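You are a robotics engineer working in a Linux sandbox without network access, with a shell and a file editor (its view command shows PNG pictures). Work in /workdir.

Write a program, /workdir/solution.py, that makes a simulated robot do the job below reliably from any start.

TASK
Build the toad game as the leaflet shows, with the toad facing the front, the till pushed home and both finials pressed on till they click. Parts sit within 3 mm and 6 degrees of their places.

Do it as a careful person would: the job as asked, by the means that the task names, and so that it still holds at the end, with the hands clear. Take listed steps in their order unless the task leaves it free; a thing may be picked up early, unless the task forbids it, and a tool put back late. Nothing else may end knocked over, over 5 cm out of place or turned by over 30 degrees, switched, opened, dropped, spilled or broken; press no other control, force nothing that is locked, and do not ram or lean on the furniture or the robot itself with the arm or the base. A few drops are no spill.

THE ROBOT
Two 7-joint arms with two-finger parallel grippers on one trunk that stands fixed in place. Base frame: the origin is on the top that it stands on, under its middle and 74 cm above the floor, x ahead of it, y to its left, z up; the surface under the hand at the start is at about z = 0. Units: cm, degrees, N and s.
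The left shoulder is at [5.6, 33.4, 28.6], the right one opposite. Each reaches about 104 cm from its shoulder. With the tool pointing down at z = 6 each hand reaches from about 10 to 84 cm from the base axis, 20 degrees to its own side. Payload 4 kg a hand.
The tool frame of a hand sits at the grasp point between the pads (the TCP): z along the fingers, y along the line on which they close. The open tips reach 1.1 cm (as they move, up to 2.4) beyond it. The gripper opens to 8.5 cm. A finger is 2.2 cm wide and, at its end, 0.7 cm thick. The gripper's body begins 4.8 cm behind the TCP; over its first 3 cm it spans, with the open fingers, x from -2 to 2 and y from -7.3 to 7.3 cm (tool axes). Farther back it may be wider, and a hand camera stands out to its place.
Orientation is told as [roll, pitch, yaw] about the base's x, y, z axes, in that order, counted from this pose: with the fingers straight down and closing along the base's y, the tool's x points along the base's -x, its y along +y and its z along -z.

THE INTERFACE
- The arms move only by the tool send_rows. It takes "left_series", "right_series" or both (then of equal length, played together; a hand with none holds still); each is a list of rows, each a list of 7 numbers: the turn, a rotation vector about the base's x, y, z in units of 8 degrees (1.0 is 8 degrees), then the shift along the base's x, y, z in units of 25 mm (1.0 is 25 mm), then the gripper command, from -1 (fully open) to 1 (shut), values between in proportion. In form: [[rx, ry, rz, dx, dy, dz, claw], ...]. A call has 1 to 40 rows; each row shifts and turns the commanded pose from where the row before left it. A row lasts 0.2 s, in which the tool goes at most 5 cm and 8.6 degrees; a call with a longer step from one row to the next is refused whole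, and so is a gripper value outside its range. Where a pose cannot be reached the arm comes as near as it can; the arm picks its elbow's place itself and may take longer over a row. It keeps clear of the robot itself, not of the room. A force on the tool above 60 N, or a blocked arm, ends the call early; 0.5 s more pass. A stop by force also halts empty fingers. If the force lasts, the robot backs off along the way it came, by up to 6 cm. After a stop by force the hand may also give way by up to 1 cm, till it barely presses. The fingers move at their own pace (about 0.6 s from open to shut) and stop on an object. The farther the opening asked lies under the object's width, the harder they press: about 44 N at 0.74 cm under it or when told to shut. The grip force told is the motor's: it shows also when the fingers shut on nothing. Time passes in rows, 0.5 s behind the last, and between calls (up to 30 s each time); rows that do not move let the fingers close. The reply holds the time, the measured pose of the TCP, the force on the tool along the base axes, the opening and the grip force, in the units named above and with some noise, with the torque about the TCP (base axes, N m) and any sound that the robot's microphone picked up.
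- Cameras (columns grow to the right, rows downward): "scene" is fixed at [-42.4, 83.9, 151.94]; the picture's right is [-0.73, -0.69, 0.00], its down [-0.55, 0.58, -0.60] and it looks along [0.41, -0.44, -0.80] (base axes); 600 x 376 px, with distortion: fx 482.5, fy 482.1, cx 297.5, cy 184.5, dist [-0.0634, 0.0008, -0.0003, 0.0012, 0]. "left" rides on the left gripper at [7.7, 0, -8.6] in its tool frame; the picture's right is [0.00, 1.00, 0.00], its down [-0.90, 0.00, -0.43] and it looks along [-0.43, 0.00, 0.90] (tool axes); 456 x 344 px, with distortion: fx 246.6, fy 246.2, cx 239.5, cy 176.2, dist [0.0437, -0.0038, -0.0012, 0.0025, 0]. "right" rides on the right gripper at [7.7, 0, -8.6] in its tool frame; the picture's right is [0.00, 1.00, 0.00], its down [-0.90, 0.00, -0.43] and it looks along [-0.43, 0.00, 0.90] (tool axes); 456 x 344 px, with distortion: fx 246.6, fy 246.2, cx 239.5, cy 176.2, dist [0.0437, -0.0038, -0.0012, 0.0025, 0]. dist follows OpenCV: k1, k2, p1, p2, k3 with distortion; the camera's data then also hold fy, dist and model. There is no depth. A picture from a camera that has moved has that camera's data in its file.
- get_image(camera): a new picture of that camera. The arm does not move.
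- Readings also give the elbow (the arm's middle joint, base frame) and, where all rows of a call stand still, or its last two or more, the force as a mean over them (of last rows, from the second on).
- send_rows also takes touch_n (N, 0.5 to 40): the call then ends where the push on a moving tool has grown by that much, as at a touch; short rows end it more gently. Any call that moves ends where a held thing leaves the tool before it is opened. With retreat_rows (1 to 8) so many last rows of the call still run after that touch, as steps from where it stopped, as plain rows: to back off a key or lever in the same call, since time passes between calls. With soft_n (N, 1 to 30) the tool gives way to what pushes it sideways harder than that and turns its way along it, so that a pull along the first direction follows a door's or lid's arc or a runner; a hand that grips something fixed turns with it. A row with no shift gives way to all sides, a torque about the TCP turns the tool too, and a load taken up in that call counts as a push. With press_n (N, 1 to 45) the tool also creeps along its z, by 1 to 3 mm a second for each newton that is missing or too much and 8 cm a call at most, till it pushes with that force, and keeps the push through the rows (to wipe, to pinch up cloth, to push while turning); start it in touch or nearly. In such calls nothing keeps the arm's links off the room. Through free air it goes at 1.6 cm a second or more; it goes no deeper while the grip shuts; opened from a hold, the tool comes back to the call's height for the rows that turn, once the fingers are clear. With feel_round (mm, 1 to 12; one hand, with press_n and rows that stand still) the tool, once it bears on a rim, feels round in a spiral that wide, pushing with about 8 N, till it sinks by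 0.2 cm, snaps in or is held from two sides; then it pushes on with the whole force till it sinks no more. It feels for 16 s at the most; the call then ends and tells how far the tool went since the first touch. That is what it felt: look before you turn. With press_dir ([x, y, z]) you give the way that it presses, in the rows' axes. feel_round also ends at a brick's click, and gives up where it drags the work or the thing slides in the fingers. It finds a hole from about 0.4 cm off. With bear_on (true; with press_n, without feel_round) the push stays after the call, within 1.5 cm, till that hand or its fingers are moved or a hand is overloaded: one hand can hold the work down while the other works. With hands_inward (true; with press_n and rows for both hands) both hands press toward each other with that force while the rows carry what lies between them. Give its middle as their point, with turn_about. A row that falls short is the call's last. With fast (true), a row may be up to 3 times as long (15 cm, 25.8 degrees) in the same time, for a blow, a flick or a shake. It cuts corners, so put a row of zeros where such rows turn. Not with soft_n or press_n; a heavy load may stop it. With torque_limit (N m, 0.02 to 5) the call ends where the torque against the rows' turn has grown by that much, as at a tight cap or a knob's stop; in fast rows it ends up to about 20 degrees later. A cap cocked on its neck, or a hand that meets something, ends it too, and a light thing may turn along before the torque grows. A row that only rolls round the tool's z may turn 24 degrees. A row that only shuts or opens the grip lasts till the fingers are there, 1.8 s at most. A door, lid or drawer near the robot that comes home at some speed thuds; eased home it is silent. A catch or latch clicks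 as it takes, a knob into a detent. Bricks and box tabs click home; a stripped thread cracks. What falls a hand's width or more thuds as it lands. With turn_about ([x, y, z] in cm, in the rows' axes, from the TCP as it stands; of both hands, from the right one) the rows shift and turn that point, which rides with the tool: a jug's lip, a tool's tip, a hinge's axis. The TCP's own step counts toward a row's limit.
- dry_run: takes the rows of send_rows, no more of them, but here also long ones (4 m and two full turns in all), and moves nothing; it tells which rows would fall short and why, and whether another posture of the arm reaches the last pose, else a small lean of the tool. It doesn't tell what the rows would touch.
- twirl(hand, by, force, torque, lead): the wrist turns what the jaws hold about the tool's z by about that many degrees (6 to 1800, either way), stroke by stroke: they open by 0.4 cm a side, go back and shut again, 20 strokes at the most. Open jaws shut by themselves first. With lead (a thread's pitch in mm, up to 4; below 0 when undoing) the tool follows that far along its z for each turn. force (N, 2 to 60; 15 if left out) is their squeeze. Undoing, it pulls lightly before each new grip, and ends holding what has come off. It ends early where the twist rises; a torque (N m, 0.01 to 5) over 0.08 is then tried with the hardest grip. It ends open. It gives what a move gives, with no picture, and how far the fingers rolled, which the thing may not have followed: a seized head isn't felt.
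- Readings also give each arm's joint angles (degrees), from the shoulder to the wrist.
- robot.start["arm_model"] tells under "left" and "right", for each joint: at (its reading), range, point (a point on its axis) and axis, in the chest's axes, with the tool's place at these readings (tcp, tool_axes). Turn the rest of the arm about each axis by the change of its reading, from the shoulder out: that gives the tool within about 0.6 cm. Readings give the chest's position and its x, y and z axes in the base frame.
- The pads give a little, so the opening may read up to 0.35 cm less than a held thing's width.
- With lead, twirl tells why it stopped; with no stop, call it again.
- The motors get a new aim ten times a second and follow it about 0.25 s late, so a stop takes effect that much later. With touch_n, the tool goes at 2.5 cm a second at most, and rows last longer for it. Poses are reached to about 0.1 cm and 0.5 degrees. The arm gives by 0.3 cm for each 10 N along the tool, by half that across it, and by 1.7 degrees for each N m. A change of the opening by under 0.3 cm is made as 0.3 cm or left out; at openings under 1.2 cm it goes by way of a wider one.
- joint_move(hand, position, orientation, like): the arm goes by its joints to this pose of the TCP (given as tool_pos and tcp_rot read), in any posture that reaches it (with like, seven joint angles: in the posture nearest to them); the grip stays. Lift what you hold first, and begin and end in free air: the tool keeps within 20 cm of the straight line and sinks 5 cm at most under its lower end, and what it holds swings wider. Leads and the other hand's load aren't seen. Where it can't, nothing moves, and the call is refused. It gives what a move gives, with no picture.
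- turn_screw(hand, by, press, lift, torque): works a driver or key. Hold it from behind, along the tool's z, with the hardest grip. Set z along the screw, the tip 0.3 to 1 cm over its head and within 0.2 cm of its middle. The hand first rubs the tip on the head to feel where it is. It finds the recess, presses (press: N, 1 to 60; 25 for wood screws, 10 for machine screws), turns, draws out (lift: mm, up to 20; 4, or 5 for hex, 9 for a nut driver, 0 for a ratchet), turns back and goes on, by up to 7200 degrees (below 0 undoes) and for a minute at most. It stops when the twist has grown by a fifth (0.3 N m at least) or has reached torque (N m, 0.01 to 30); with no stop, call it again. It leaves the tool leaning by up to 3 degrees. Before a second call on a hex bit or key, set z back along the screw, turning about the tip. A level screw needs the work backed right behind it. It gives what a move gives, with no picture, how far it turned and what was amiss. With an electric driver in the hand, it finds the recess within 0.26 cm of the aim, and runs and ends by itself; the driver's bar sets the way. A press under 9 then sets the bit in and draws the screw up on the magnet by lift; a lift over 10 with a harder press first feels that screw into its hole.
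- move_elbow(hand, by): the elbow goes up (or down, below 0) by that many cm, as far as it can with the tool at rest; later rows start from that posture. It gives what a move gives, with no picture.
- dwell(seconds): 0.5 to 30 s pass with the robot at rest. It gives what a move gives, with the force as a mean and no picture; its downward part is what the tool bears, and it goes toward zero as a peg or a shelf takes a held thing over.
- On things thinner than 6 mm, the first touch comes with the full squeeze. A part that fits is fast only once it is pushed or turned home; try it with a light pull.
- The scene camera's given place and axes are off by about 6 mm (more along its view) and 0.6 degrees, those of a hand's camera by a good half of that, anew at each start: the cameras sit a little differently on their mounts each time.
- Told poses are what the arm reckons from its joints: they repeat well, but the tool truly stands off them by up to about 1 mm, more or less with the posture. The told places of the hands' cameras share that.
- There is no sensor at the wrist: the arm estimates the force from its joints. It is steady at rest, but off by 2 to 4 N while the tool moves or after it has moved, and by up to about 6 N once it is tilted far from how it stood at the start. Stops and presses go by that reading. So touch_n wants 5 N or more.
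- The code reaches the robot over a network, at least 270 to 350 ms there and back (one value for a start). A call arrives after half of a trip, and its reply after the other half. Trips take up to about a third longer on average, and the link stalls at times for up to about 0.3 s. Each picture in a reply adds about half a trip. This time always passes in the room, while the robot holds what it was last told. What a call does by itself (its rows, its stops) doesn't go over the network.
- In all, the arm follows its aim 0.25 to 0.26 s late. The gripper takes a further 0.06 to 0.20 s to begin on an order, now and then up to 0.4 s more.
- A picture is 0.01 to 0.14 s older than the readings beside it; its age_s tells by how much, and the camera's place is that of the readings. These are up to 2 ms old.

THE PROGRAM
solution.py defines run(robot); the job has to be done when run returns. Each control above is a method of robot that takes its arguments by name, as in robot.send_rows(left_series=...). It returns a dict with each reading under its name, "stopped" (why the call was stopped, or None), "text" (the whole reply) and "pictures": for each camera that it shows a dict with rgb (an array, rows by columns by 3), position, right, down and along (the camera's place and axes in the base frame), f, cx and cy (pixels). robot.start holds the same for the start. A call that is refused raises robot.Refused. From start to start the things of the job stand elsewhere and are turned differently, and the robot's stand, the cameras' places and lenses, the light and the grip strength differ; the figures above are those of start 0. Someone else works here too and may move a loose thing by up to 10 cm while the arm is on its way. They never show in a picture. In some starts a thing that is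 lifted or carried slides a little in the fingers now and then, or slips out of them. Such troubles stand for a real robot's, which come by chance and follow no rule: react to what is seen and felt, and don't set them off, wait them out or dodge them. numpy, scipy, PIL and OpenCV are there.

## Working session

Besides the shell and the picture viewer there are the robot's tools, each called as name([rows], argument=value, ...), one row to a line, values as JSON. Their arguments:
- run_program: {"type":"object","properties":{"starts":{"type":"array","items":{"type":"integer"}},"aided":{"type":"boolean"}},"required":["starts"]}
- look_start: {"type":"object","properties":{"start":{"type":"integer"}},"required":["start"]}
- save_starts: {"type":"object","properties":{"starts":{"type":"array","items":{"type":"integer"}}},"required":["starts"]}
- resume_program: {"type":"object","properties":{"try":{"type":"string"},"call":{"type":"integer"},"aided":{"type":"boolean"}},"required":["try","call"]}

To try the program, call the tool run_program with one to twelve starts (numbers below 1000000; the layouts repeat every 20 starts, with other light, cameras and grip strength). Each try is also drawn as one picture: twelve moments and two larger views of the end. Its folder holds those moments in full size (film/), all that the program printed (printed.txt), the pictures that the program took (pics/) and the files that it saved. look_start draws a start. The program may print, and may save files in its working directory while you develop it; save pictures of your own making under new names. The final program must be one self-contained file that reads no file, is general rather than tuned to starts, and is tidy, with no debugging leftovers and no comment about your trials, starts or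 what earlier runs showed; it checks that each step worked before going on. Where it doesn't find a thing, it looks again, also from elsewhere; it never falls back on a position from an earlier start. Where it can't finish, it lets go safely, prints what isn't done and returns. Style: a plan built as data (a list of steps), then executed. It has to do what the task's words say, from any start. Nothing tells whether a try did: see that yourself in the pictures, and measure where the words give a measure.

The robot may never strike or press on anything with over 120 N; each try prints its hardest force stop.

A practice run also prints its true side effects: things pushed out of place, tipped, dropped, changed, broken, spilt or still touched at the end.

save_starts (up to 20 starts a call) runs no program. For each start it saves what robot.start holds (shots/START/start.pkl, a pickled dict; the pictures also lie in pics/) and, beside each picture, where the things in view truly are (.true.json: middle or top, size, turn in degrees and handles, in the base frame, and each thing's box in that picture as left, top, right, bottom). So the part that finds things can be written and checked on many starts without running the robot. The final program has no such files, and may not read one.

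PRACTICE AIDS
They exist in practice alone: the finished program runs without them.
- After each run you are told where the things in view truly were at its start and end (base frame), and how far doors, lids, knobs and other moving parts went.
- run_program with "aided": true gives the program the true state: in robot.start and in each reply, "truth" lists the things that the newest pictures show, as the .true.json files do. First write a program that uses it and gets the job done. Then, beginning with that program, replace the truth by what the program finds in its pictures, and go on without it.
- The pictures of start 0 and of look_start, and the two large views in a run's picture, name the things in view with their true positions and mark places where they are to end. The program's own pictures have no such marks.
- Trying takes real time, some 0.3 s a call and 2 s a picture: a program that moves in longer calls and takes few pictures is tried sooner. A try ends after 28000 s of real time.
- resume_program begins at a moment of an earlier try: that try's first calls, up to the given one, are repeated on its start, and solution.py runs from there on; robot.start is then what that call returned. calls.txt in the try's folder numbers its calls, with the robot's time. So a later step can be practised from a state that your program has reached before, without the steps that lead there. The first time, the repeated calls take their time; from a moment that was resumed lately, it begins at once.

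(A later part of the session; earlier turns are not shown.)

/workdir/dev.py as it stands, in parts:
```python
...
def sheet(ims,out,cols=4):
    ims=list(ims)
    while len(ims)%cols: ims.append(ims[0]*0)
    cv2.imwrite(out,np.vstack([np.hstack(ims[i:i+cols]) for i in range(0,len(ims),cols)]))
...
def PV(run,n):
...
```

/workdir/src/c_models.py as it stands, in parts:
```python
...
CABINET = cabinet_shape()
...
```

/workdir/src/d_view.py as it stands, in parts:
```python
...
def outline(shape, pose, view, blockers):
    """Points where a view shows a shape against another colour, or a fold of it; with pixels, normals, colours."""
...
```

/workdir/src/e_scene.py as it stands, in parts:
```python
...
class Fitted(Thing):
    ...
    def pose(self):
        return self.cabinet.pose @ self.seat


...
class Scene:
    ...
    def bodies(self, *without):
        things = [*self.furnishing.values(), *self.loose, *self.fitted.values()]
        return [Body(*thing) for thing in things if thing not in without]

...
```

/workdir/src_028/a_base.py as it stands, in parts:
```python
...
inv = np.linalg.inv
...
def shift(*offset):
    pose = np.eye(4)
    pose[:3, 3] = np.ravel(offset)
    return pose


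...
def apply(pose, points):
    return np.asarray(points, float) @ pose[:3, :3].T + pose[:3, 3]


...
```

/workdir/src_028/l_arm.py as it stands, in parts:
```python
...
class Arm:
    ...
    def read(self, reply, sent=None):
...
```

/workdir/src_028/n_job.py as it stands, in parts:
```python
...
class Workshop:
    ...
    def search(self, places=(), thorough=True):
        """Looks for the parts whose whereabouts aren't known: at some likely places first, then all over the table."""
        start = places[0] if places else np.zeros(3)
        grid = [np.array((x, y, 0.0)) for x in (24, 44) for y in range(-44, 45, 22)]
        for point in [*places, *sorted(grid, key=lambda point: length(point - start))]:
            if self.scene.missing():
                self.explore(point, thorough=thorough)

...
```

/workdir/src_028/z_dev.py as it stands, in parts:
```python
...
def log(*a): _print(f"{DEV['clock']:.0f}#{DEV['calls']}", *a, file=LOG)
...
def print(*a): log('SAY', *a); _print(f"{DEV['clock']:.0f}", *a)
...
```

```bash
cd /workdir && sed -n 1105,1150p runs/028_start192/log.txt | grep -v "transit" | cut -c1-170; grep -B12 "get hold" runs/0{19,22,28}*/log.txt | grep -v "start187\|start192" | grep "PICK\|pick_up\|hold\|confirm" | cut -c6-190 | head -120
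```

```text
1898#747 r feel<set_down 2 [39.36 -0.07 4.21] e [0.02 -0.05 -0.67] 0.3 F [1 -1 1] g 1.83 TOUCH
1900#748 r set_fingers<release 1 [39.36 -0.07 4.21] e [0.00 0.00 0.00] 0.0 F [1 -1 1] g 3.39 
1901#749 r set_down<deliver 5 [39.40 -0.05 11.23] e [-0.04 -0.02 -0.02] 0.5 F [-0 -0 -1] g 3.39 
1903#751 LOOK 149 r view<views_round 
1909#753 LOOK 150 r view<views_round 
1909#753    measure board refine<revise [-0.13 -0.42 0.00 0.00 0.00 0.74 -0.45 -0.18] sup 0.67
1909#753    measure rack refine<revise [-0.14 -0.27 0.00 0.00 0.00 -0.43 -0.13 -0.30] sup 0.63
1909#753    find_parts till[23.3 -26.4 2.3]/0 finial[38.9 0.1 1.6]/0 
1909#753    measure finial refine<explore [0.01 0.01 0.00 0.00 0.00 4.92 -0.25 0.14] sup 0.58
1909#753    advance ======== right finial False (17.6s)
1909#753 PICK finial right g [0] 2.4  cost 1.0 open 4.0 [38.9 0.1 1.6] level lean 0
1919#756 LOOK 151 r pick_up<dev_pick 
1919#756    measure finial refine<confirm [-0.15 0.21 0.00 0.00 0.00 3.26 0.00 0.00] sup 0.47
1921#757 r set_fingers<pick_up 1 [38.94 -0.01 10.55] e [-0.03 0.07 0.02] 0.4 F [1 1 2] g 3.98 
1923#758 r close_in<pick_up 3 [38.72 0.33 6.08] e [0.01 0.01 0.04] 0.3 F [-2 1 0] g 3.98 
1924#759 r close_in<pick_up 2 [38.72 0.31 6.20] e [0.01 0.03 -0.08] 0.2 F [-0 1 0] g 3.98 
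1926#760 r feel<pick_up 8 [38.70 0.35 2.66] e [0.03 -0.01 -0.04] 0.2 F [0 0 1] g 3.98 
1928#761 r set_fingers<pick_up 1 [38.70 0.36 2.65] e [0.02 -0.02 -0.01] 0.3 F [0 0 1] g 2.42 
1929#762 r pick_up<dev_pick 4 [38.82 0.45 5.55] e [-0.11 -0.10 -0.41] 0.5 F [-3 1 5] g 0.0 
1931#763 r set_fingers<pick_up 1 [38.79 0.45 5.55] e [0.03 0.00 0.00] 0.0 F [-0 1 1] g 4.02 
1932#764 r pick_up<dev_pick 3 [38.71 0.30 13.12] e [0.09 0.15 0.43] 0.1 F [1 0 -1] g 4.02 
1933#765 r pick_up<dev_pick 1 [38.83 0.47 13.54] e [-0.03 -0.02 0.01] 0.2 F [-2 -0 -1] g 4.02 
1933#765 SAY right finial: the fingers didn't get hold of the finial
1936#767 LOOK 152 r view<views_round 
1942#769 LOOK 153 r view<views_round 
1945#771 LOOK 154 r view<views_round 
1951#773 LOOK 155 r view<views_round 
1951#773    measure cabinet track_cabinet<explore [0.02 -0.04 0.00 0.00 0.00 -0.05 -0.18 -0.04] sup 0.69
1951#773    measure board refine<revise [0.03 0.34 0.00 0.00 0.00 -0.32 -0.37 0.01] sup 0.71
1951#773    measure rack refine<revise [-0.02 -0.04 0.00 0.00 0.00 0.08 -0.12 -0.27] sup 0.46
1951#773    find_furnishing rack [29.1 24.0 1.1] 
1951#773    measure rack refine<revise [-0.13 0.11 0.00 0.00 0.00 -1.06 -0.22 -0.20] sup 0.51
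1951#773    find_parts till[23.3 -26.4 2.3]/0 finial[38.6 0.2 1.6]/0 (2.4s)
1951#773    measure finial refine<explore [-0.01 0.01 0.00 0.00 0.00 4.38 -0.28 0.06] sup 0.69
1951#773 EXPLORED views 152 155 4s
1951#773 FOUND finial [38.6 0.2 1.6] tilt 0 level true [([38.5, 0.2, 1.6], 0, 162.0)]
1951#773 PICK finial right g [1] 2.4  cost 1.0 open 4.0 [38.6 0.2 1.6] level lean 0
019_start102/log.txt-716#369 PICK till right g [1] 1.6  cost 5.1 open 3.2 [22.7 -12.1 2.3] level lean 8
019_start102/log.txt-732#373 LOOK 62 r pick_up<dev_pick 
019_start102/log.txt-732#373    measure till refine<confirm [-0.01 0.02 0.00 0.00 0.00 0.10 0.00 0.00] sup 0.54
019_start102/log.txt-734#374 r set_fingers<pick_up 1 [18.95 -12.09 12.08] e [0.00 0.05 -0.01] 0.1 F [0 1 0] g 3.23 
019_start102/log.txt-736#375 r close_in<pick_up 4 [18.94 -12.01 6.88] e [0.02 0.04 0.01] 0.3 F [0 1 1] g 3.23 
019_start102/log.txt-738#376 r close_in<pick_up 2 [18.96 -12.00 6.92] e [-0.00 0.03 -0.03] 0.1 F [0 0 1] g 3.23 
019_start102/log.txt-740#377 r feel<pick_up 6 [18.98 -12.01 4.06] e [-0.02 0.04 0.02] 0.1 F [1 1 0] g 3.23 
019_start102/log.txt-741#378 r set_fingers<pick_up 1 [18.99 -12.01 4.05] e [-0.02 0.02 0.02] 0.1 F [1 1 0] g 0.0 
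019_start102/log.txt-742#379 r set_fingers<pick_up 1 [18.98 -12.01 4.05] e [-0.00 0.01 0.01] 0.1 F [1 1 0] g 3.19 
019_start102/log.txt-744#380 r pick_up<dev_pick 3 [18.95 -12.04 12.14] e [0.03 0.04 -0.09] 0.1 F [0 1 -1] g 3.19 
019_start102/log.txt:744#380 SAY till: the fingers didn't get hold of the till
019_start103/log.txt-210#83 PICK bridge right g [1] 1.4  cost 1.3 open 3.0 [36.6 -18.3 2.7] level lean 0
019_start103/log.txt-217#86 LOOK 21 r pick_up<dev_pick 
019_start103/log.txt-217#86    measure bridge refine<confirm [0.02 0.00 0.00 0.00 0.00 0.15 0.00 0.00] sup 0.84
019_start103/log.txt-219#87 r set_fingers<pick_up 1 [36.55 -18.21 13.45] e [-0.00 -0.02 -0.03] 0.2 F [-0 0 1] g 2.94 
019_start103/log.txt-220#88 r close_in<pick_up 4 [36.56 -18.28 7.53] e [0.03 0.02 0.04] 0.1 F [0 -0 -1] g 2.94 
019_start103/log.txt-222#89 r feel<pick_up 5 [36.60 -18.27 5.49] e [-0.01 0.01 -0.04] 0.1 F [1 0 1] g 2.94 
019_start103/log.txt-224#90 r set_fingers<pick_up 1 [36.63 -18.26 5.48] e [-0.04 -0.00 -0.01] 0.0 F [1 0 1] g 1.41 
019_start103/log.txt-226#91 r pick_up<dev_pick 4 [36.61 -18.25 7.95] e [0.00 -0.01 0.02] 0.1 F [-2 -0 -1] g 0.0  stopped in row 4 (right hand): the held thing left the tool; the command
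019_start103/log.txt-227#92 r set_fingers<pick_up 1 [36.59 -18.26 7.93] e [0.02 0.01 0.02] 0.0 F [-2 -0 -1] g 3.01 
019_start103/log.txt-228#93 r pick_up<dev_pick 3 [36.63 -18.20 16.04] e [-0.03 -0.05 -0.10] 0.2 F [1 0 -0] g 3.01 
019_start103/log.txt:228#93 SAY left bridge: the fingers didn't get hold of the bridge
019_start107/log.txt-188#64 LOOK 17 r pick_up<dev_pick 
019_start107/log.txt-188#64    measure mill refine<confirm [0.08 0.02 0.00 0.00 0.00 0.37 0.00 0.00] sup 0.74
019_start107/log.txt-190#65 r set_fingers<pick_up 1 [42.30 -16.06 11.29] e [0.03 0.01 0.00] 0.2 F [0 -1 0] g 6.04 
019_start107/log.txt-192#66 r close_in<pick_up 4 [42.51 -16.08 5.53] e [-0.06 0.04 -0.03] 0.1 F [-0 -1 0] g 6.04 
019_start107/log.txt-193#67 r close_in<pick_up 2 [42.50 -16.06 5.55] e [-0.05 0.02 -0.05] 0.2 F [1 -2 0] g 6.04 
019_start107/log.txt-195#68 r feel<pick_up 5 [42.40 -16.05 3.23] e [0.05 0.01 0.11] 0.1 F [-1 -1 0] g 6.04 
019_start107/log.txt-197#69 r set_fingers<pick_up 1 [42.42 -16.04 3.27] e [0.01 -0.01 0.01] 0.2 F [-1 -1 1] g 5.4 
019_start107/log.txt-198#70 r pick_up<dev_pick 4 [42.42 -16.07 5.64] e [0.00 0.03 0.14] 0.4 F [1 -1 -0] g 0.0  stopped in row 4 (right hand): the held thing left the tool; the commanded
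019_start107/log.txt-200#71 r set_fingers<pick_up 1 [42.43 -16.07 5.65] e [-0.01 0.00 -0.01] 0.0 F [0 -1 -0] g 6.04 
019_start107/log.txt-202#72 r pick_up<dev_pick 3 [42.38 -16.09 13.64] e [0.05 0.02 0.00] 0.1 F [1 -1 -1] g 6.04 
019_start107/log.txt:202#72 SAY mill: the fingers didn't get hold of the mill
019_start107/log.txt-853#409 PICK till right g [1] 1.6  cost 3.3 open 3.2 [27.9 -22.0 2.3] level lean 8
019_start107/log.txt-857#412 LOOK 75 r pick_up<dev_pick 
019_start107/log.txt-857#412    measure till refine<confirm [-0.07 -0.01 0.00 0.00 0.00 0.09 0.00 0.00] sup 0.48
019_start107/log.txt-860#413 r set_fingers<pick_up 1 [24.27 -22.03 12.06] e [-0.05 -0.00 0.00] 0.4 F [-1 -1 -2] g 3.24 
019_start107/log.txt-861#414 r close_in<pick_up 4 [24.09 -22.08 6.85] e [0.03 0.06 0.04] 0.3 F [-0 -1 1] g 3.24 
019_start107/log.txt-863#415 r close_in<pick_up 2 [24.16 -22.02 6.88] e [-0.04 -0.00 0.01] 0.3 F [-0 0 -0] g 3.24 
019_start107/log.txt-865#416 r feel<pick_up 6 [24.16 -22.02 4.10] e [-0.04 -0.00 -0.02] 0.2 F [-1 -0 1] g 3.24 
019_start107/log.txt-866#417 r set_fingers<pick_up 1 [24.16 -22.02 4.11] e [-0.02 -0.00 -0.02] 0.1 F [-1 -0 1] g 0.0 
019_start107/log.txt-868#418 r set_fingers<pick_up 1 [24.16 -22.02 4.11] e [-0.01 -0.00 -0.01] 0.2 F [-1 -0 1] g 3.2 
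019_start107/log.txt-869#419 r pick_up<dev_pick 3 [24.12 -22.02 12.10] e [0.04 -0.00 0.00] 0.2 F [0 -0 -0] g 3.2 
019_start107/log.txt:869#419 SAY till: the fingers didn't get hold of the till
019_start115/log.txt-687#337 LOOK 61 r pick_up<dev_pick 
019_start115/log.txt-687#337    measure finial refine<confirm [-0.21 0.24 0.00 0.00 0.00 2.05 0.00 0.00] sup 0.60
019_start115/log.txt-689#338 r set_fingers<pick_up 1 [38.94 -40.59 10.69] e [0.02 -0.04 -0.03] 0.4 F [-1 -0 1] g 3.97 
019_start115/log.txt-690#339 r close_in<pick_up 4 [38.74 -40.39 6.06] e [0.02 -0.05 0.06] 0.5 F [-0 -1 2] g 3.97 
019_start115/log.txt-692#340 r close_in<pick_up 2 [38.82 -40.46 6.15] e [-0.06 0.02 -0.03] 0.5 F [-2 -1 1] g 3.97 
019_start115/log.txt-693#341 r close_in<pick_up 2 [38.72 -40.49 6.12] e [0.04 0.05 -0.00] 0.2 F [-1 -1 -1] g 3.97 
019_start115/log.txt-694#342 r close_in<pick_up 2 [38.73 -40.45 6.14] e [0.03 0.01 -0.02] 0.2 F [-1 -1 0] g 3.97 
019_start115/log.txt-697#343 r feel<pick_up 8 [38.79 -40.41 2.60] e [-0.03 -0.03 0.02] 0.2 F [-1 0 1] g 3.97 
019_start115/log.txt-698#344 r set_fingers<pick_up 1 [38.79 -40.41 2.62] e [-0.01 -0.02 -0.01] 0.2 F [-1 0 1] g 0.0 
019_start115/log.txt-700#345 r set_fingers<pick_up 1 [38.79 -40.41 2.61] e [-0.01 -0.01 0.00] 0.2 F [-1 0 1] g 4.0 
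019_start115/log.txt-701#346 r pick_up<dev_pick 3 [38.74 -40.39 10.69] e [0.05 -0.02 -0.08] 0.3 F [-2 -1 1] g 4.0 
019_start115/log.txt:701#346 SAY right finial: the fingers didn't get hold of the finial
019_start119/log.txt-631#294    measure finial refine<confirm [0.04 -0.13 0.00 0.00 0.00 -5.02 0.00 0.00] sup 0.75
019_start119/log.txt-633#295 r set_fingers<pick_up 1 [43.32 -49.72 10.92] e [-0.01 0.04 -0.02] 0.3 F [-3 1 -1] g 4.03 
019_start119/log.txt-635#296 r close_in<pick_up 4 [43.42 -49.81 5.73] e [-0.04 0.02 -0.07] 0.8 F [-4 0 4] g 4.03 
019_start119/log.txt-636#297 r close_in<pick_up 2 [43.39 -49.75 5.70] e [-0.01 -0.04 -0.04] 0.5 F [-4 1 3] g 4.03 
019_start119/log.txt-638#298 r close_in<pick_up 2 [43.32 -49.82 5.64] e [0.06 0.03 0.02] 0.1 F [-5 1 3] g 4.03 
019_start119/log.txt-639#299 r close_in<pick_up 2 [43.36 -49.78 5.67] e [0.02 -0.01 -0.01] 0.2 F [-5 2 1] g 4.03 
019_start119/log.txt-640#300 r feel<pick_up 6 [43.34 -49.78 4.61] e [0.04 -0.01 -1.74] 0.4 F [-3 0 -2] g 4.03 TOUCH
019_start119/log.txt-642#301 r feel<pick_up 4 [43.43 -49.80 4.22] e [-0.05 0.01 -1.35] 0.4 F [-4 -1 -1] g 4.03 TOUCH
019_start119/log.txt-643#302 r feel<pick_up 3 [43.31 -49.82 3.68] e [0.07 0.03 -0.81] 0.5 F [-3 0 -0] g 4.03 TOUCH
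019_start119/log.txt-645#303 r feel<pick_up 2 [43.34 -49.80 3.58] e [0.04 0.01 -0.71] 0.2 F [-3 0 0] g 4.03 TOUCH
019_start119/log.txt-646#304 r set_fingers<pick_up 1 [43.35 -49.80 3.56] e [-0.01 0.00 0.02] 0.8 F [-4 1 0] g 4.03 
019_start119/log.txt-648#305 r pick_up<dev_pick 3 [43.35 -49.75 11.52] e [0.00 -0.05 0.04] 0.0 F [-2 1 -2] g 4.03 
019_start119/log.txt:648#305 SAY left finial: the fingers didn't get hold of the finial
022_start126/log.txt-594#293 r set_fingers<pick_up 1 [43.76 -25.88 11.48] e [0.07 -0.12 -0.05] 0.5 F [-2 -1 1] g 4.05 
022_start126/log.txt-595#294 r close_in<pick_up 4 [43.92 -25.89 6.96] e [0.04 0.00 -0.04] 0.4 F [-1 -1 1] g 4.05 
022_start126/log.txt-597#295 r close_in<pick_up 2 [43.96 -25.93 6.93] e [-0.00 0.04 -0.01] 0.4 F [0 0 1] g 4.05 
022_start126/log.txt-598#296 r close_in<pick_up 2 [44.04 -25.87 6.95] e [-0.08 -0.02 -0.03] 0.4 F [1 -0 0] g 4.05 
022_start126/log.txt-599#297 r close_in<pick_up 2 [43.92 -25.90 6.91] e [0.04 0.01 0.01] 0.4 F [-1 -0 1] g 4.05 
022_start126/log.txt-601#298 r feel<pick_up 7 [43.94 -25.89 3.37] e [0.02 0.00 0.05] 0.4 F [-2 -1 -1] g 4.05 
022_start126/log.txt-603#299 r set_fingers<pick_up 1 [43.94 -25.88 3.38] e [0.01 -0.01 0.01] 0.4 F [-2 -0 -1] g 2.35 
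022_start126/log.txt-604#300 r pick_up<dev_pick 4 [43.90 -25.87 5.91] e [0.04 -0.01 -0.02] 0.4 F [0 0 -1] g 1.85 
022_start126/log.txt-606#301 r feel<pick_up 7 [43.89 -25.88 5.09] e [0.05 0.00 -1.71] 0.1 F [-2 -0 -1] g 1.85 TOUCH
022_start126/log.txt-608#302 r feel<pick_up 5 [43.92 -25.88 5.08] e [0.02 0.00 -1.70] 0.0 F [-1 -0 -1] g 1.85 TOUCH
022_start126/log.txt-609#303 r set_fingers<pick_up 1 [43.92 -25.88 5.07] e [0.00 0.00 0.01] 0.0 F [-1 -0 -1] g 3.95 
022_start126/log.txt-611#304 r pick_up<dev_pick 3 [43.87 -25.90 13.12] e [0.05 0.02 -0.04] 0.1 F [-2 -0 -0] g 3.95 
022_start126/log.txt:611#304 SAY left finial: the fingers didn't get hold of the finial
022_start129/log.txt-680#339 PICK finial right g [16] 1.1 rough cost 8.7 open 2.7 [37.5 -26.5 1.9] level lean 32
022_start129/log.txt-689#342 LOOK 58 r pick_up<dev_pick 
022_start129/log.txt-689#342    measure finial refine<confirm [-0.01 0.08 0.00 0.00 0.00 0.43 0.00 0.00] sup 0.83
022_start129/log.txt-691#343 r set_fingers<pick_up 1 [37.14 -28.44 12.74] e [0.05 0.02 -0.03] 0.4 F [-1 -2 1] g 2.69 
022_start129/log.txt-693#344 r close_in<pick_up 5 [38.34 -27.78 6.39] e [-0.01 -0.05 0.05] 0.2 F [-2 -4 0] g 2.69 
022_start129/log.txt-695#345 r feel<pick_up 4 [38.65 -27.70 4.86] e [-0.03 -0.01 -0.01] 0.2 F [0 -2 2] g 2.69 
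022_start129/log.txt-696#346 r set_fingers<pick_up 1 [38.65 -27.71 4.91] e [-0.02 0.01 -0.05] 0.2 F [-0 -2 3] g 0.99 
022_start129/log.txt-698#347 r pick_up<dev_pick 4 [38.22 -27.96 7.27] e [-0.02 0.06 0.07] 0.2 F [-1 -2 0] g 0.0  stopped in row 4 (right hand): the held thing left the tool; the command
022_start129/log.txt-699#348 r set_fingers<pick_up 1 [38.22 -27.95 7.26] e [0.00 -0.01 0.01] 0.0 F [-1 -3 1] g 2.69 
022_start129/log.txt-701#349 r pick_up<dev_pick 3 [36.74 -28.59 15.19] e [0.08 0.03 -0.07] 0.2 F [0 -2 0] g 2.69 
022_start129/log.txt:701#349 SAY right finial: the fingers didn't get hold of the finial
022_start131/log.txt-756#374 LOOK 65 r pick_up<dev_pick 
022_start131/log.txt-756#374    measure till refine<confirm [-0.13 -0.04 0.00 0.00 0.00 0.14 0.00 0.00] sup 0.43
022_start131/log.txt-758#375 r set_fingers<pick_up 1 [25.52 -26.56 12.14] e [0.03 0.02 -0.04] 0.1 F [-1 1 2] g 3.19 
022_start131/log.txt-760#376 r close_in<pick_up 4 [25.42 -26.61 6.86] e [0.01 0.02 0.03] 0.4 F [-2 1 1] g 3.19 
022_start131/log.txt-761#377 r close_in<pick_up 2 [25.41 -26.60 6.90] e [0.02 0.01 -0.01] 0.4 F [-1 2 1] g 3.19 
022_start131/log.txt-762#378 r close_in<pick_up 2 [25.45 -26.62 6.84] e [-0.02 0.03 0.05] 0.3 F [-1 2 1] g 3.19 
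022_start131/log.txt-763#379 r close_in<pick_up 2 [25.47 -26.61 6.86] e [-0.04 0.02 0.03] 0.3 F [-1 2 2] g 3.19 
022_start131/log.txt-765#380 r feel<pick_up 6 [25.47 -26.56 4.12] e [-0.04 -0.03 -0.04] 0.2 F [-1 2 2] g 3.19 
022_start131/log.txt-767#381 r set_fingers<pick_up 1 [25.42 -26.58 4.13] e [0.03 0.01 -0.03] 0.2 F [-0 2 2] g 1.6 
022_start131/log.txt-768#382 r pick_up<dev_pick 4 [25.42 -26.60 6.56] e [0.01 0.02 0.05] 0.2 F [-1 0 -1] g 0.0  stopped in row 4 (right hand): the held thing left the tool; the commande
022_start131/log.txt-770#383 r set_fingers<pick_up 1 [25.42 -26.60 6.55] e [0.00 0.00 0.01] 0.0 F [-1 0 -1] g 3.19 
022_start131/log.txt-771#384 r pick_up<dev_pick 3 [25.41 -26.57 14.64] e [0.01 -0.03 -0.09] 0.2 F [-1 1 -0] g 3.19 
022_start131/log.txt:771#384 SAY till: the fingers didn't get hold of the till
022_start131/log.txt-788#392 PICK till right g [1] 1.6  cost 5.1 open 3.2 [29.1 -26.1 2.3] level lean 8
022_start131/log.txt-801#394 LOOK 70 r pick_up<dev_pick 
022_start131/log.txt-801#394    measure till refine<confirm [-0.05 0.03 0.00 0.00 0.00 0.00 0.00 0.00] sup 0.44
022_start131/log.txt-804#395 r set_fingers<pick_up 1 [25.42 -25.67 12.03] e [-0.05 -0.01 0.01] 0.3 F [-1 1 1] g 3.15 
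022_start131/log.txt-805#396 r close_in<pick_up 4 [25.32 -25.71 6.85] e [-0.02 0.04 0.04] 0.3 F [-1 1 2] g 3.15 
022_start131/log.txt-807#397 r feel<pick_up 6 [25.30 -25.69 4.04] e [-0.00 0.02 0.04] 0.3 F [-1 1 2] g 3.15 
022_start131/log.txt-809#398 r set_fingers<pick_up 1 [25.29 -25.68 4.05] e [0.01 -0.00 0.01] 0.3 F [-0 2 2] g 0.0 
022_start131/log.txt-810#399 r set_fingers<pick_up 1 [25.29 -25.68 4.05] e [0.00 -0.00 0.00] 0.3 F [-0 1 2] g 3.19 
022_start131/log.txt-812#400 r pick_up<dev_pick 3 [25.20 -25.66 12.13] e [0.09 -0.02 -0.08] 0.2 F [-1 1 -1] g 3.19 
022_start131/log.txt:812#400 SAY till: the fingers didn't get hold of the till
028_start190/log.txt-465#184 LOOK 38 r pick_up<dev_pick 
028_start190/log.txt-465#184    measure bridge refine<confirm [0.06 -0.02 0.00 0.00 0.00 0.66 0.00 0.00] sup 0.70
028_start190/log.txt-467#185 r set_fingers<pick_up 1 [36.05 -32.60 11.40] e [-0.03 -0.02 -0.08] 0.3 F [-2 -1 -0] g 5.4 
028_start190/log.txt-469#186 r close_in<pick_up 5 [36.05 -32.67 4.82] e [0.01 -0.00 0.02] 0.4 F [-2 0 1] g 5.4 
```

```bash
cd /workdir && cat > t109.py <<'E'
from dev import *
import re
for run in sorted(glob.glob('runs/019*')+glob.glob('runs/022*')+glob.glob('runs/028*')):
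    L=open(run+'/log.txt').read().split('\n'); g=None; out=[]
    for i,l in enumerate(L):
        if 'PICK till' in l: g=re.search(r'(\w+) g \[(\d*)\]',l).group(1,2)
        if 'LOOK' in l and 'sight<slide_in' in l and len(out)<2:
            n=int(l.split()[2]); v=PV(run[5:],n); sc=v.scene; cab=sc.furnishing['cabinet']
            c=len(outline(CABINET,cab.pose,v,[*v.hand,*sc.bodies(cab)])[0])
            out.append(f"{g} n={c} {L[i+1].split('sight')[1][:40]} {L[i+1][-8:]}")
    print(run[5:],*out)
E
OMP_NUM_THREADS=1 python t109.py
```

```text
019_start102 ('right', '0') n=28  [0.17 -0.15 0.00 0.00 0.00 -0.09 0.00 0 sup 0.79
019_start103 ('right', '0') n=25  [-0.06 0.18 0.00 0.00 0.00 0.21 0.00 0. sup 0.73
019_start105 ('right', '1') n=111  [0.01 0.04 0.00 0.00 0.00 0.06 0.00 0.0 sup 1.00
019_start107 ('right', '0') n=27  [-0.05 -0.05 0.00 0.00 0.00 0.13 0.00 0 sup 0.87
019_start109 ('right', '1') n=72  [0.01 0.12 0.00 0.00 0.00 0.14 0.00 0.0 sup 0.87
019_start110 ('right', '0') n=24  [-0.05 -0.01 0.00 0.00 0.00 -0.09 0.00  sup 0.84
019_start112 ('right', '1') n=77  [0.13 -0.05 0.00 0.00 0.00 -0.07 0.00 0 sup 1.01
019_start114 ('right', '1') n=56  [0.02 -0.09 0.00 0.00 0.00 0.26 0.00 0. sup 0.15 ('right', '1') n=106  [-0.04 0.17 0.00 0.00 0.00 0.06 0.00 0. sup 0.44
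019_start115 ('right', '0') n=44  [-0.05 0.08 0.00 0.00 0.00 0.12 0.00 0. sup 0.71
019_start117
019_start118 ('right', '0') n=34  [0.16 0.02 0.00 0.00 0.00 -0.13 0.00 0. sup 0.57
019_start119 ('right', '1') n=72  [0.06 0.03 0.00 0.00 0.00 0.11 0.00 0.0 sup 1.03
022_start120 ('left', '0') n=163  [-0.04 0.16 0.00 0.00 0.00 0.18 0.00 0. sup 0.85
022_start122 ('right', '1') n=75  [0.11 -0.16 0.00 0.00 0.00 0.20 0.00 0. sup 0.97
022_start123 ('right', '0') n=48  [0.15 0.07 0.00 0.00 0.00 0.12 0.00 0.0 sup 0.72
022_start126 ('right', '1') n=76  [-0.02 -0.06 0.00 0.00 0.00 -0.02 0.00  sup 0.99
022_start129 ('right', '0') n=48  [-0.13 0.20 0.00 0.00 0.00 0.37 0.00 0. sup 0.62
022_start131 ('right', '0') n=25  [-0.15 -0.01 0.00 0.00 0.00 -0.20 0.00  sup 0.51
022_start132 ('right', '1') n=74  [0.08 -0.05 0.00 0.00 0.00 0.02 0.00 0. sup 1.03
022_start134 ('right', '0') n=153  [0.01 -0.17 0.00 0.00 0.00 0.25 0.00 0. sup 0.68
022_start135 ('right', '0') n=23  [0.10 -0.03 0.00 0.00 0.00 0.18 0.00 0. sup 0.77
022_start137 ('right', '0') n=98  [0.09 -0.06 0.00 0.00 0.00 0.19 0.00 0. sup 0.40
022_start138 ('right', '0') n=23  [0.00 -0.06 0.00 0.00 0.00 0.12 0.00 0. sup 0.89
022_start139 ('right', '1') n=74  [-0.08 0.01 0.00 0.00 0.00 0.05 0.00 0. sup 1.05
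028_start180 ('left', '0') n=49  [-0.18 0.09 0.00 0.00 0.00 0.19 0.00 0. sup 0.79
028_start181 ('right', '1') n=77  [0.03 0.03 0.00 0.00 0.00 0.03 0.00 0.0 sup 0.98
028_start183 ('right', '0') n=29  [0.04 0.11 0.00 0.00 0.00 0.15 0.00 0.0 sup 0.82
028_start184 ('right', '1') n=70  [-0.01 -0.00 0.00 0.00 0.00 0.12 0.00 0 sup 1.03
028_start187
028_start188 ('right', '1') n=101  [0.16 -0.05 0.00 0.00 0.00 0.01 0.00 0. sup 1.03
028_start190 ('right', '0') n=31  [-0.02 -0.03 0.00 0.00 0.00 0.05 0.00 0 sup 0.75
028_start192
028_start194 ('right', '0') n=38  [-0.03 -0.07 0.00 0.00 0.00 0.05 0.00 0 sup 0.67
028_start195 ('right', '0') n=23  [-0.24 0.19 0.00 0.00 0.00 0.01 0.00 0. sup 0.82
028_start197 ('right', '0') n=27  [-0.01 -0.23 0.00 0.00 0.00 -0.24 0.00  sup 0.81
028_start199 ('right', '1') n=0  [0.00 0.00 0.00 0.00 0.00 0.00 0.00 0.0 sup 0.00 ('right', '1') n=0  [0.00 0.00 0.00 0.00 0.00 0.00 0.00 0.0 sup 0.00
```

```bash
cd /workdir && cat > t104.py <<'E'
from dev import *
import re
ims=[]
for run,k in (('028_start181',0),('028_start195',0),('028_start199',0),('028_start199',-1),('019_start114',0),('019_start119',0)):
    n=[int(l.split()[2]) for l in open(f'runs/{run}/log.txt') if 'LOOK' in l and 'sight<slide_in' in l][k]
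    v=PV(run,n); sc=v.scene; cab=sc.furnishing['cabinet']
    pts,pix,nm,col=outline(CABINET,cab.pose,v,[*v.hand,*sc.bodies(cab)])
    print(run,n,len(pts),set(col),v.focal,v.centre,apply(inv(cab.pose),v.eye).round(1),(cab.pose[:3,:3].T@v.tool[:3,2]).round(2))
    im=np.ascontiguousarray(v.rgb[...,::-1]); im=cv2.resize(im,None,fx=1.1,fy=1.1)
    for p in pix: cv2.circle(im,tuple(np.int32(p*1.1)),1,(255,0,0),-1)
    ims.append(im)
sheet(ims,'tmp/a.png',3)
E
OMP_NUM_THREADS=1 python t104.py; grep "PICK till" runs/028_start199/log.txt
```

```text
028_start181 69 77 {np.str_('cream'), np.str_('green')} [246.6 246.2] [239.5 176.2] [-0.  -7.7 27. ] [-0.   -0.15 -0.99]
028_start195 93 23 {np.str_('cream'), np.str_('green')} [246.6 246.2] [239.5 176.2] [  0.1 -10.2  27.3] [-0.  0. -1.]
028_start199 119 0 set() [246.6 246.2] [239.5 176.2] [-0.3 -9.3 26.2] [ 0.   -0.14 -0.99]
028_start199 151 31 {np.str_('cream'), np.str_('green')} [246.6 246.2] [239.5 176.2] [ -0.2 -10.   27.7] [-0.   -0.01 -1.  ]
019_start114 65 56 {np.str_('cream')} [246.6 246.2] [239.5 176.2] [-0.2 -9.1 26.1] [ 0.   -0.14 -0.99]
019_start119 84 72 {np.str_('cream'), np.str_('green')} [246.6 246.2] [239.5 176.2] [-0.  -8.6 26.2] [-0.   -0.14 -0.99]
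1513#632 PICK till right g [5] 3.7 rough cost 3.4 open 5.3 [28.6 -32.0 2.3] level lean 15
1558#652 PICK till right g [1] 1.6  cost 2.2 open 3.2 [38.9 -16.1 1.5] level lean 8
1836#756 PICK till left g [0] 1.6  cost 8.4 open 3.2 [50.9 0.0 1.5] level lean 0
```

View /workdir/tmp/a.png

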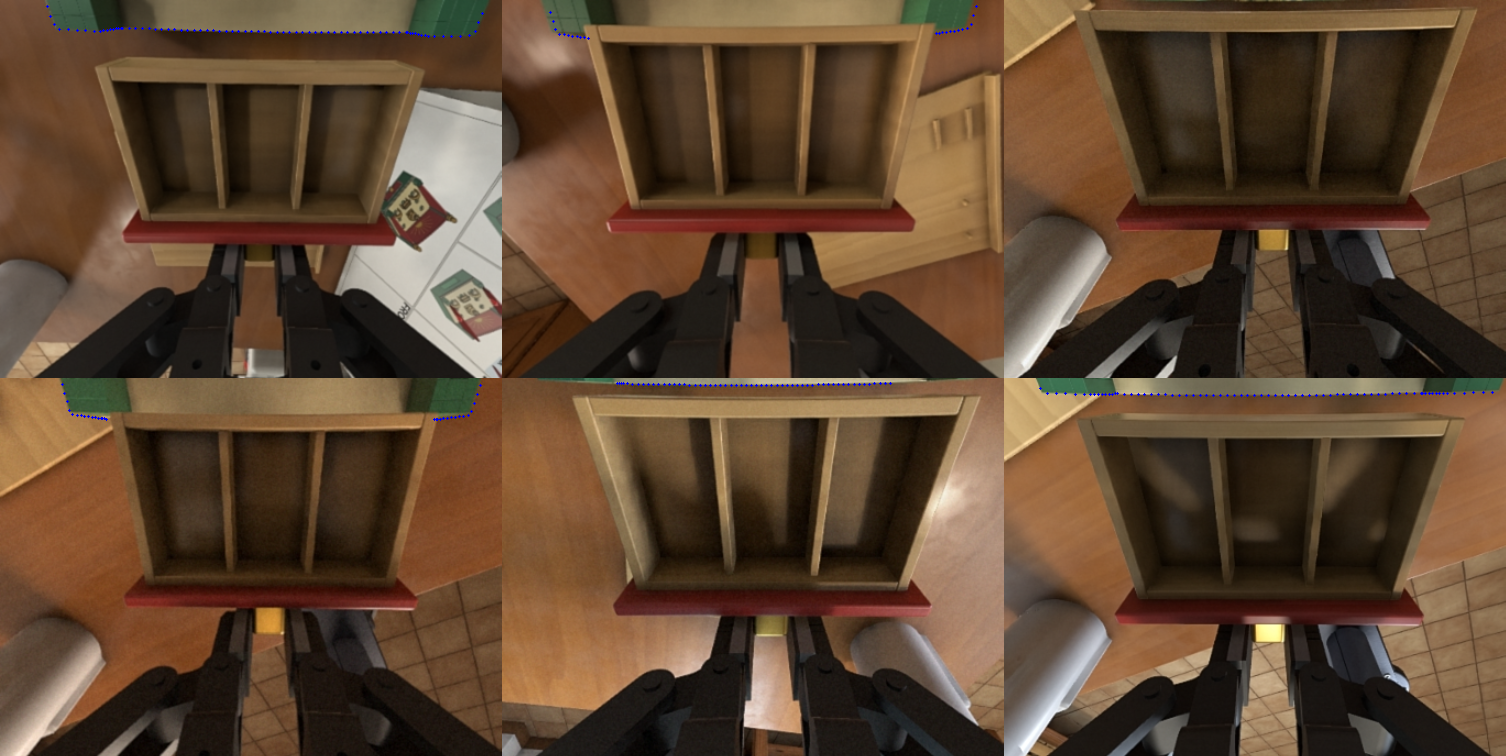

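```bash
cd /workdir && cat > t109.py <<'E'
from dev import *
import re
for run in sorted(glob.glob('runs/019*')+glob.glob('runs/028*')):
    L=open(run+'/log.txt').read().split('\n'); g=None; out=[]
    for i,l in enumerate(L):
        if 'PICK till' in l: g=re.search(r'(\w+) g \[(\d*)\]',l).group(1,2)
        if 'LOOK' in l and 'sight<slide_in' in l and len(out)<1:
            n=int(l.split()[2]); v=PV(run[5:],n); sc=v.scene; cab=sc.furnishing['cabinet']; P=cab.pose; cs=[]
            for d in 0,1,1.5,2,2.5,3.5:
                cab.pose=P@shift(0,-d,0)
                pts,_,nm,_=outline(CABINET,cab.pose,v,[*v.hand,*sc.bodies(cab)]); k=np.abs(nm[:,0])>.7
                cs.append(f'{(~k).sum()}+{k.sum()}')
            out.append(f"{g} {cs}")
    print(run[5:],*out)
E
OMP_NUM_THREADS=1 python t109.py
```

```text
019_start102 ('right', '0') ['20+8', '52+20', '46+19', '51+19', '52+31', '31+39']
019_start103 ('right', '0') ['19+6', '43+19', '40+20', '33+20', '52+29', '28+36']
019_start105 ('right', '1') ['111+0', '6+6', '10+9', '8+19', '28+16', '16+16']
019_start107 ('right', '0') ['20+7', '45+20', '43+20', '33+20', '54+32', '16+35']
019_start109 ('right', '1') ['71+1', '6+7', '5+14', '24+20', '27+19', '23+18']
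019_start110 ('right', '0') ['18+6', '44+20', '42+20', '33+20', '53+32', '15+35']
019_start112 ('right', '1') ['71+6', '96+20', '28+20', '30+20', '36+23', '40+27']
019_start114 ('right', '1') ['56+0', '5+3', '5+6', '5+13', '26+15', '11+14']
019_start115 ('right', '0') ['30+14', '45+20', '57+20', '75+34', '50+36', '46+42']
019_start117
019_start118 ('right', '0') ['24+10', '40+20', '48+20', '67+28', '49+36', '43+43']
019_start119 ('right', '1') ['71+1', '6+7', '6+15', '28+20', '28+20', '32+20']
028_start180 ('left', '0') ['37+12', '40+20', '51+20', '72+30', '49+36', '45+42']
028_start181 ('right', '1') ['71+6', '82+18', '93+20', '31+20', '36+22', '39+28']
028_start183 ('right', '0') ['21+8', '39+20', '44+19', '54+23', '46+33', '34+39']
028_start184 ('right', '1') ['69+1', '6+6', '6+10', '17+18', '28+19', '19+16']
028_start187
028_start188 ('right', '1') ['101+0', '6+5', '8+8', '6+17', '28+18', '13+14']
028_start190 ('right', '0') ['23+8', '40+20', '46+20', '70+24', '49+34', '49+42']
028_start192
028_start194 ('right', '0') ['28+10', '41+20', '47+20', '70+26', '50+36', '46+44']
028_start195 ('right', '0') ['17+6', '41+18', '39+20', '29+20', '53+29', '15+32']
028_start197 ('right', '0') ['20+7', '52+20', '45+20', '38+20', '54+34', '16+35']
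028_start199 ('right', '1') ['0+0', '5+2', '5+5', '5+8', '5+13', '11+14']
```

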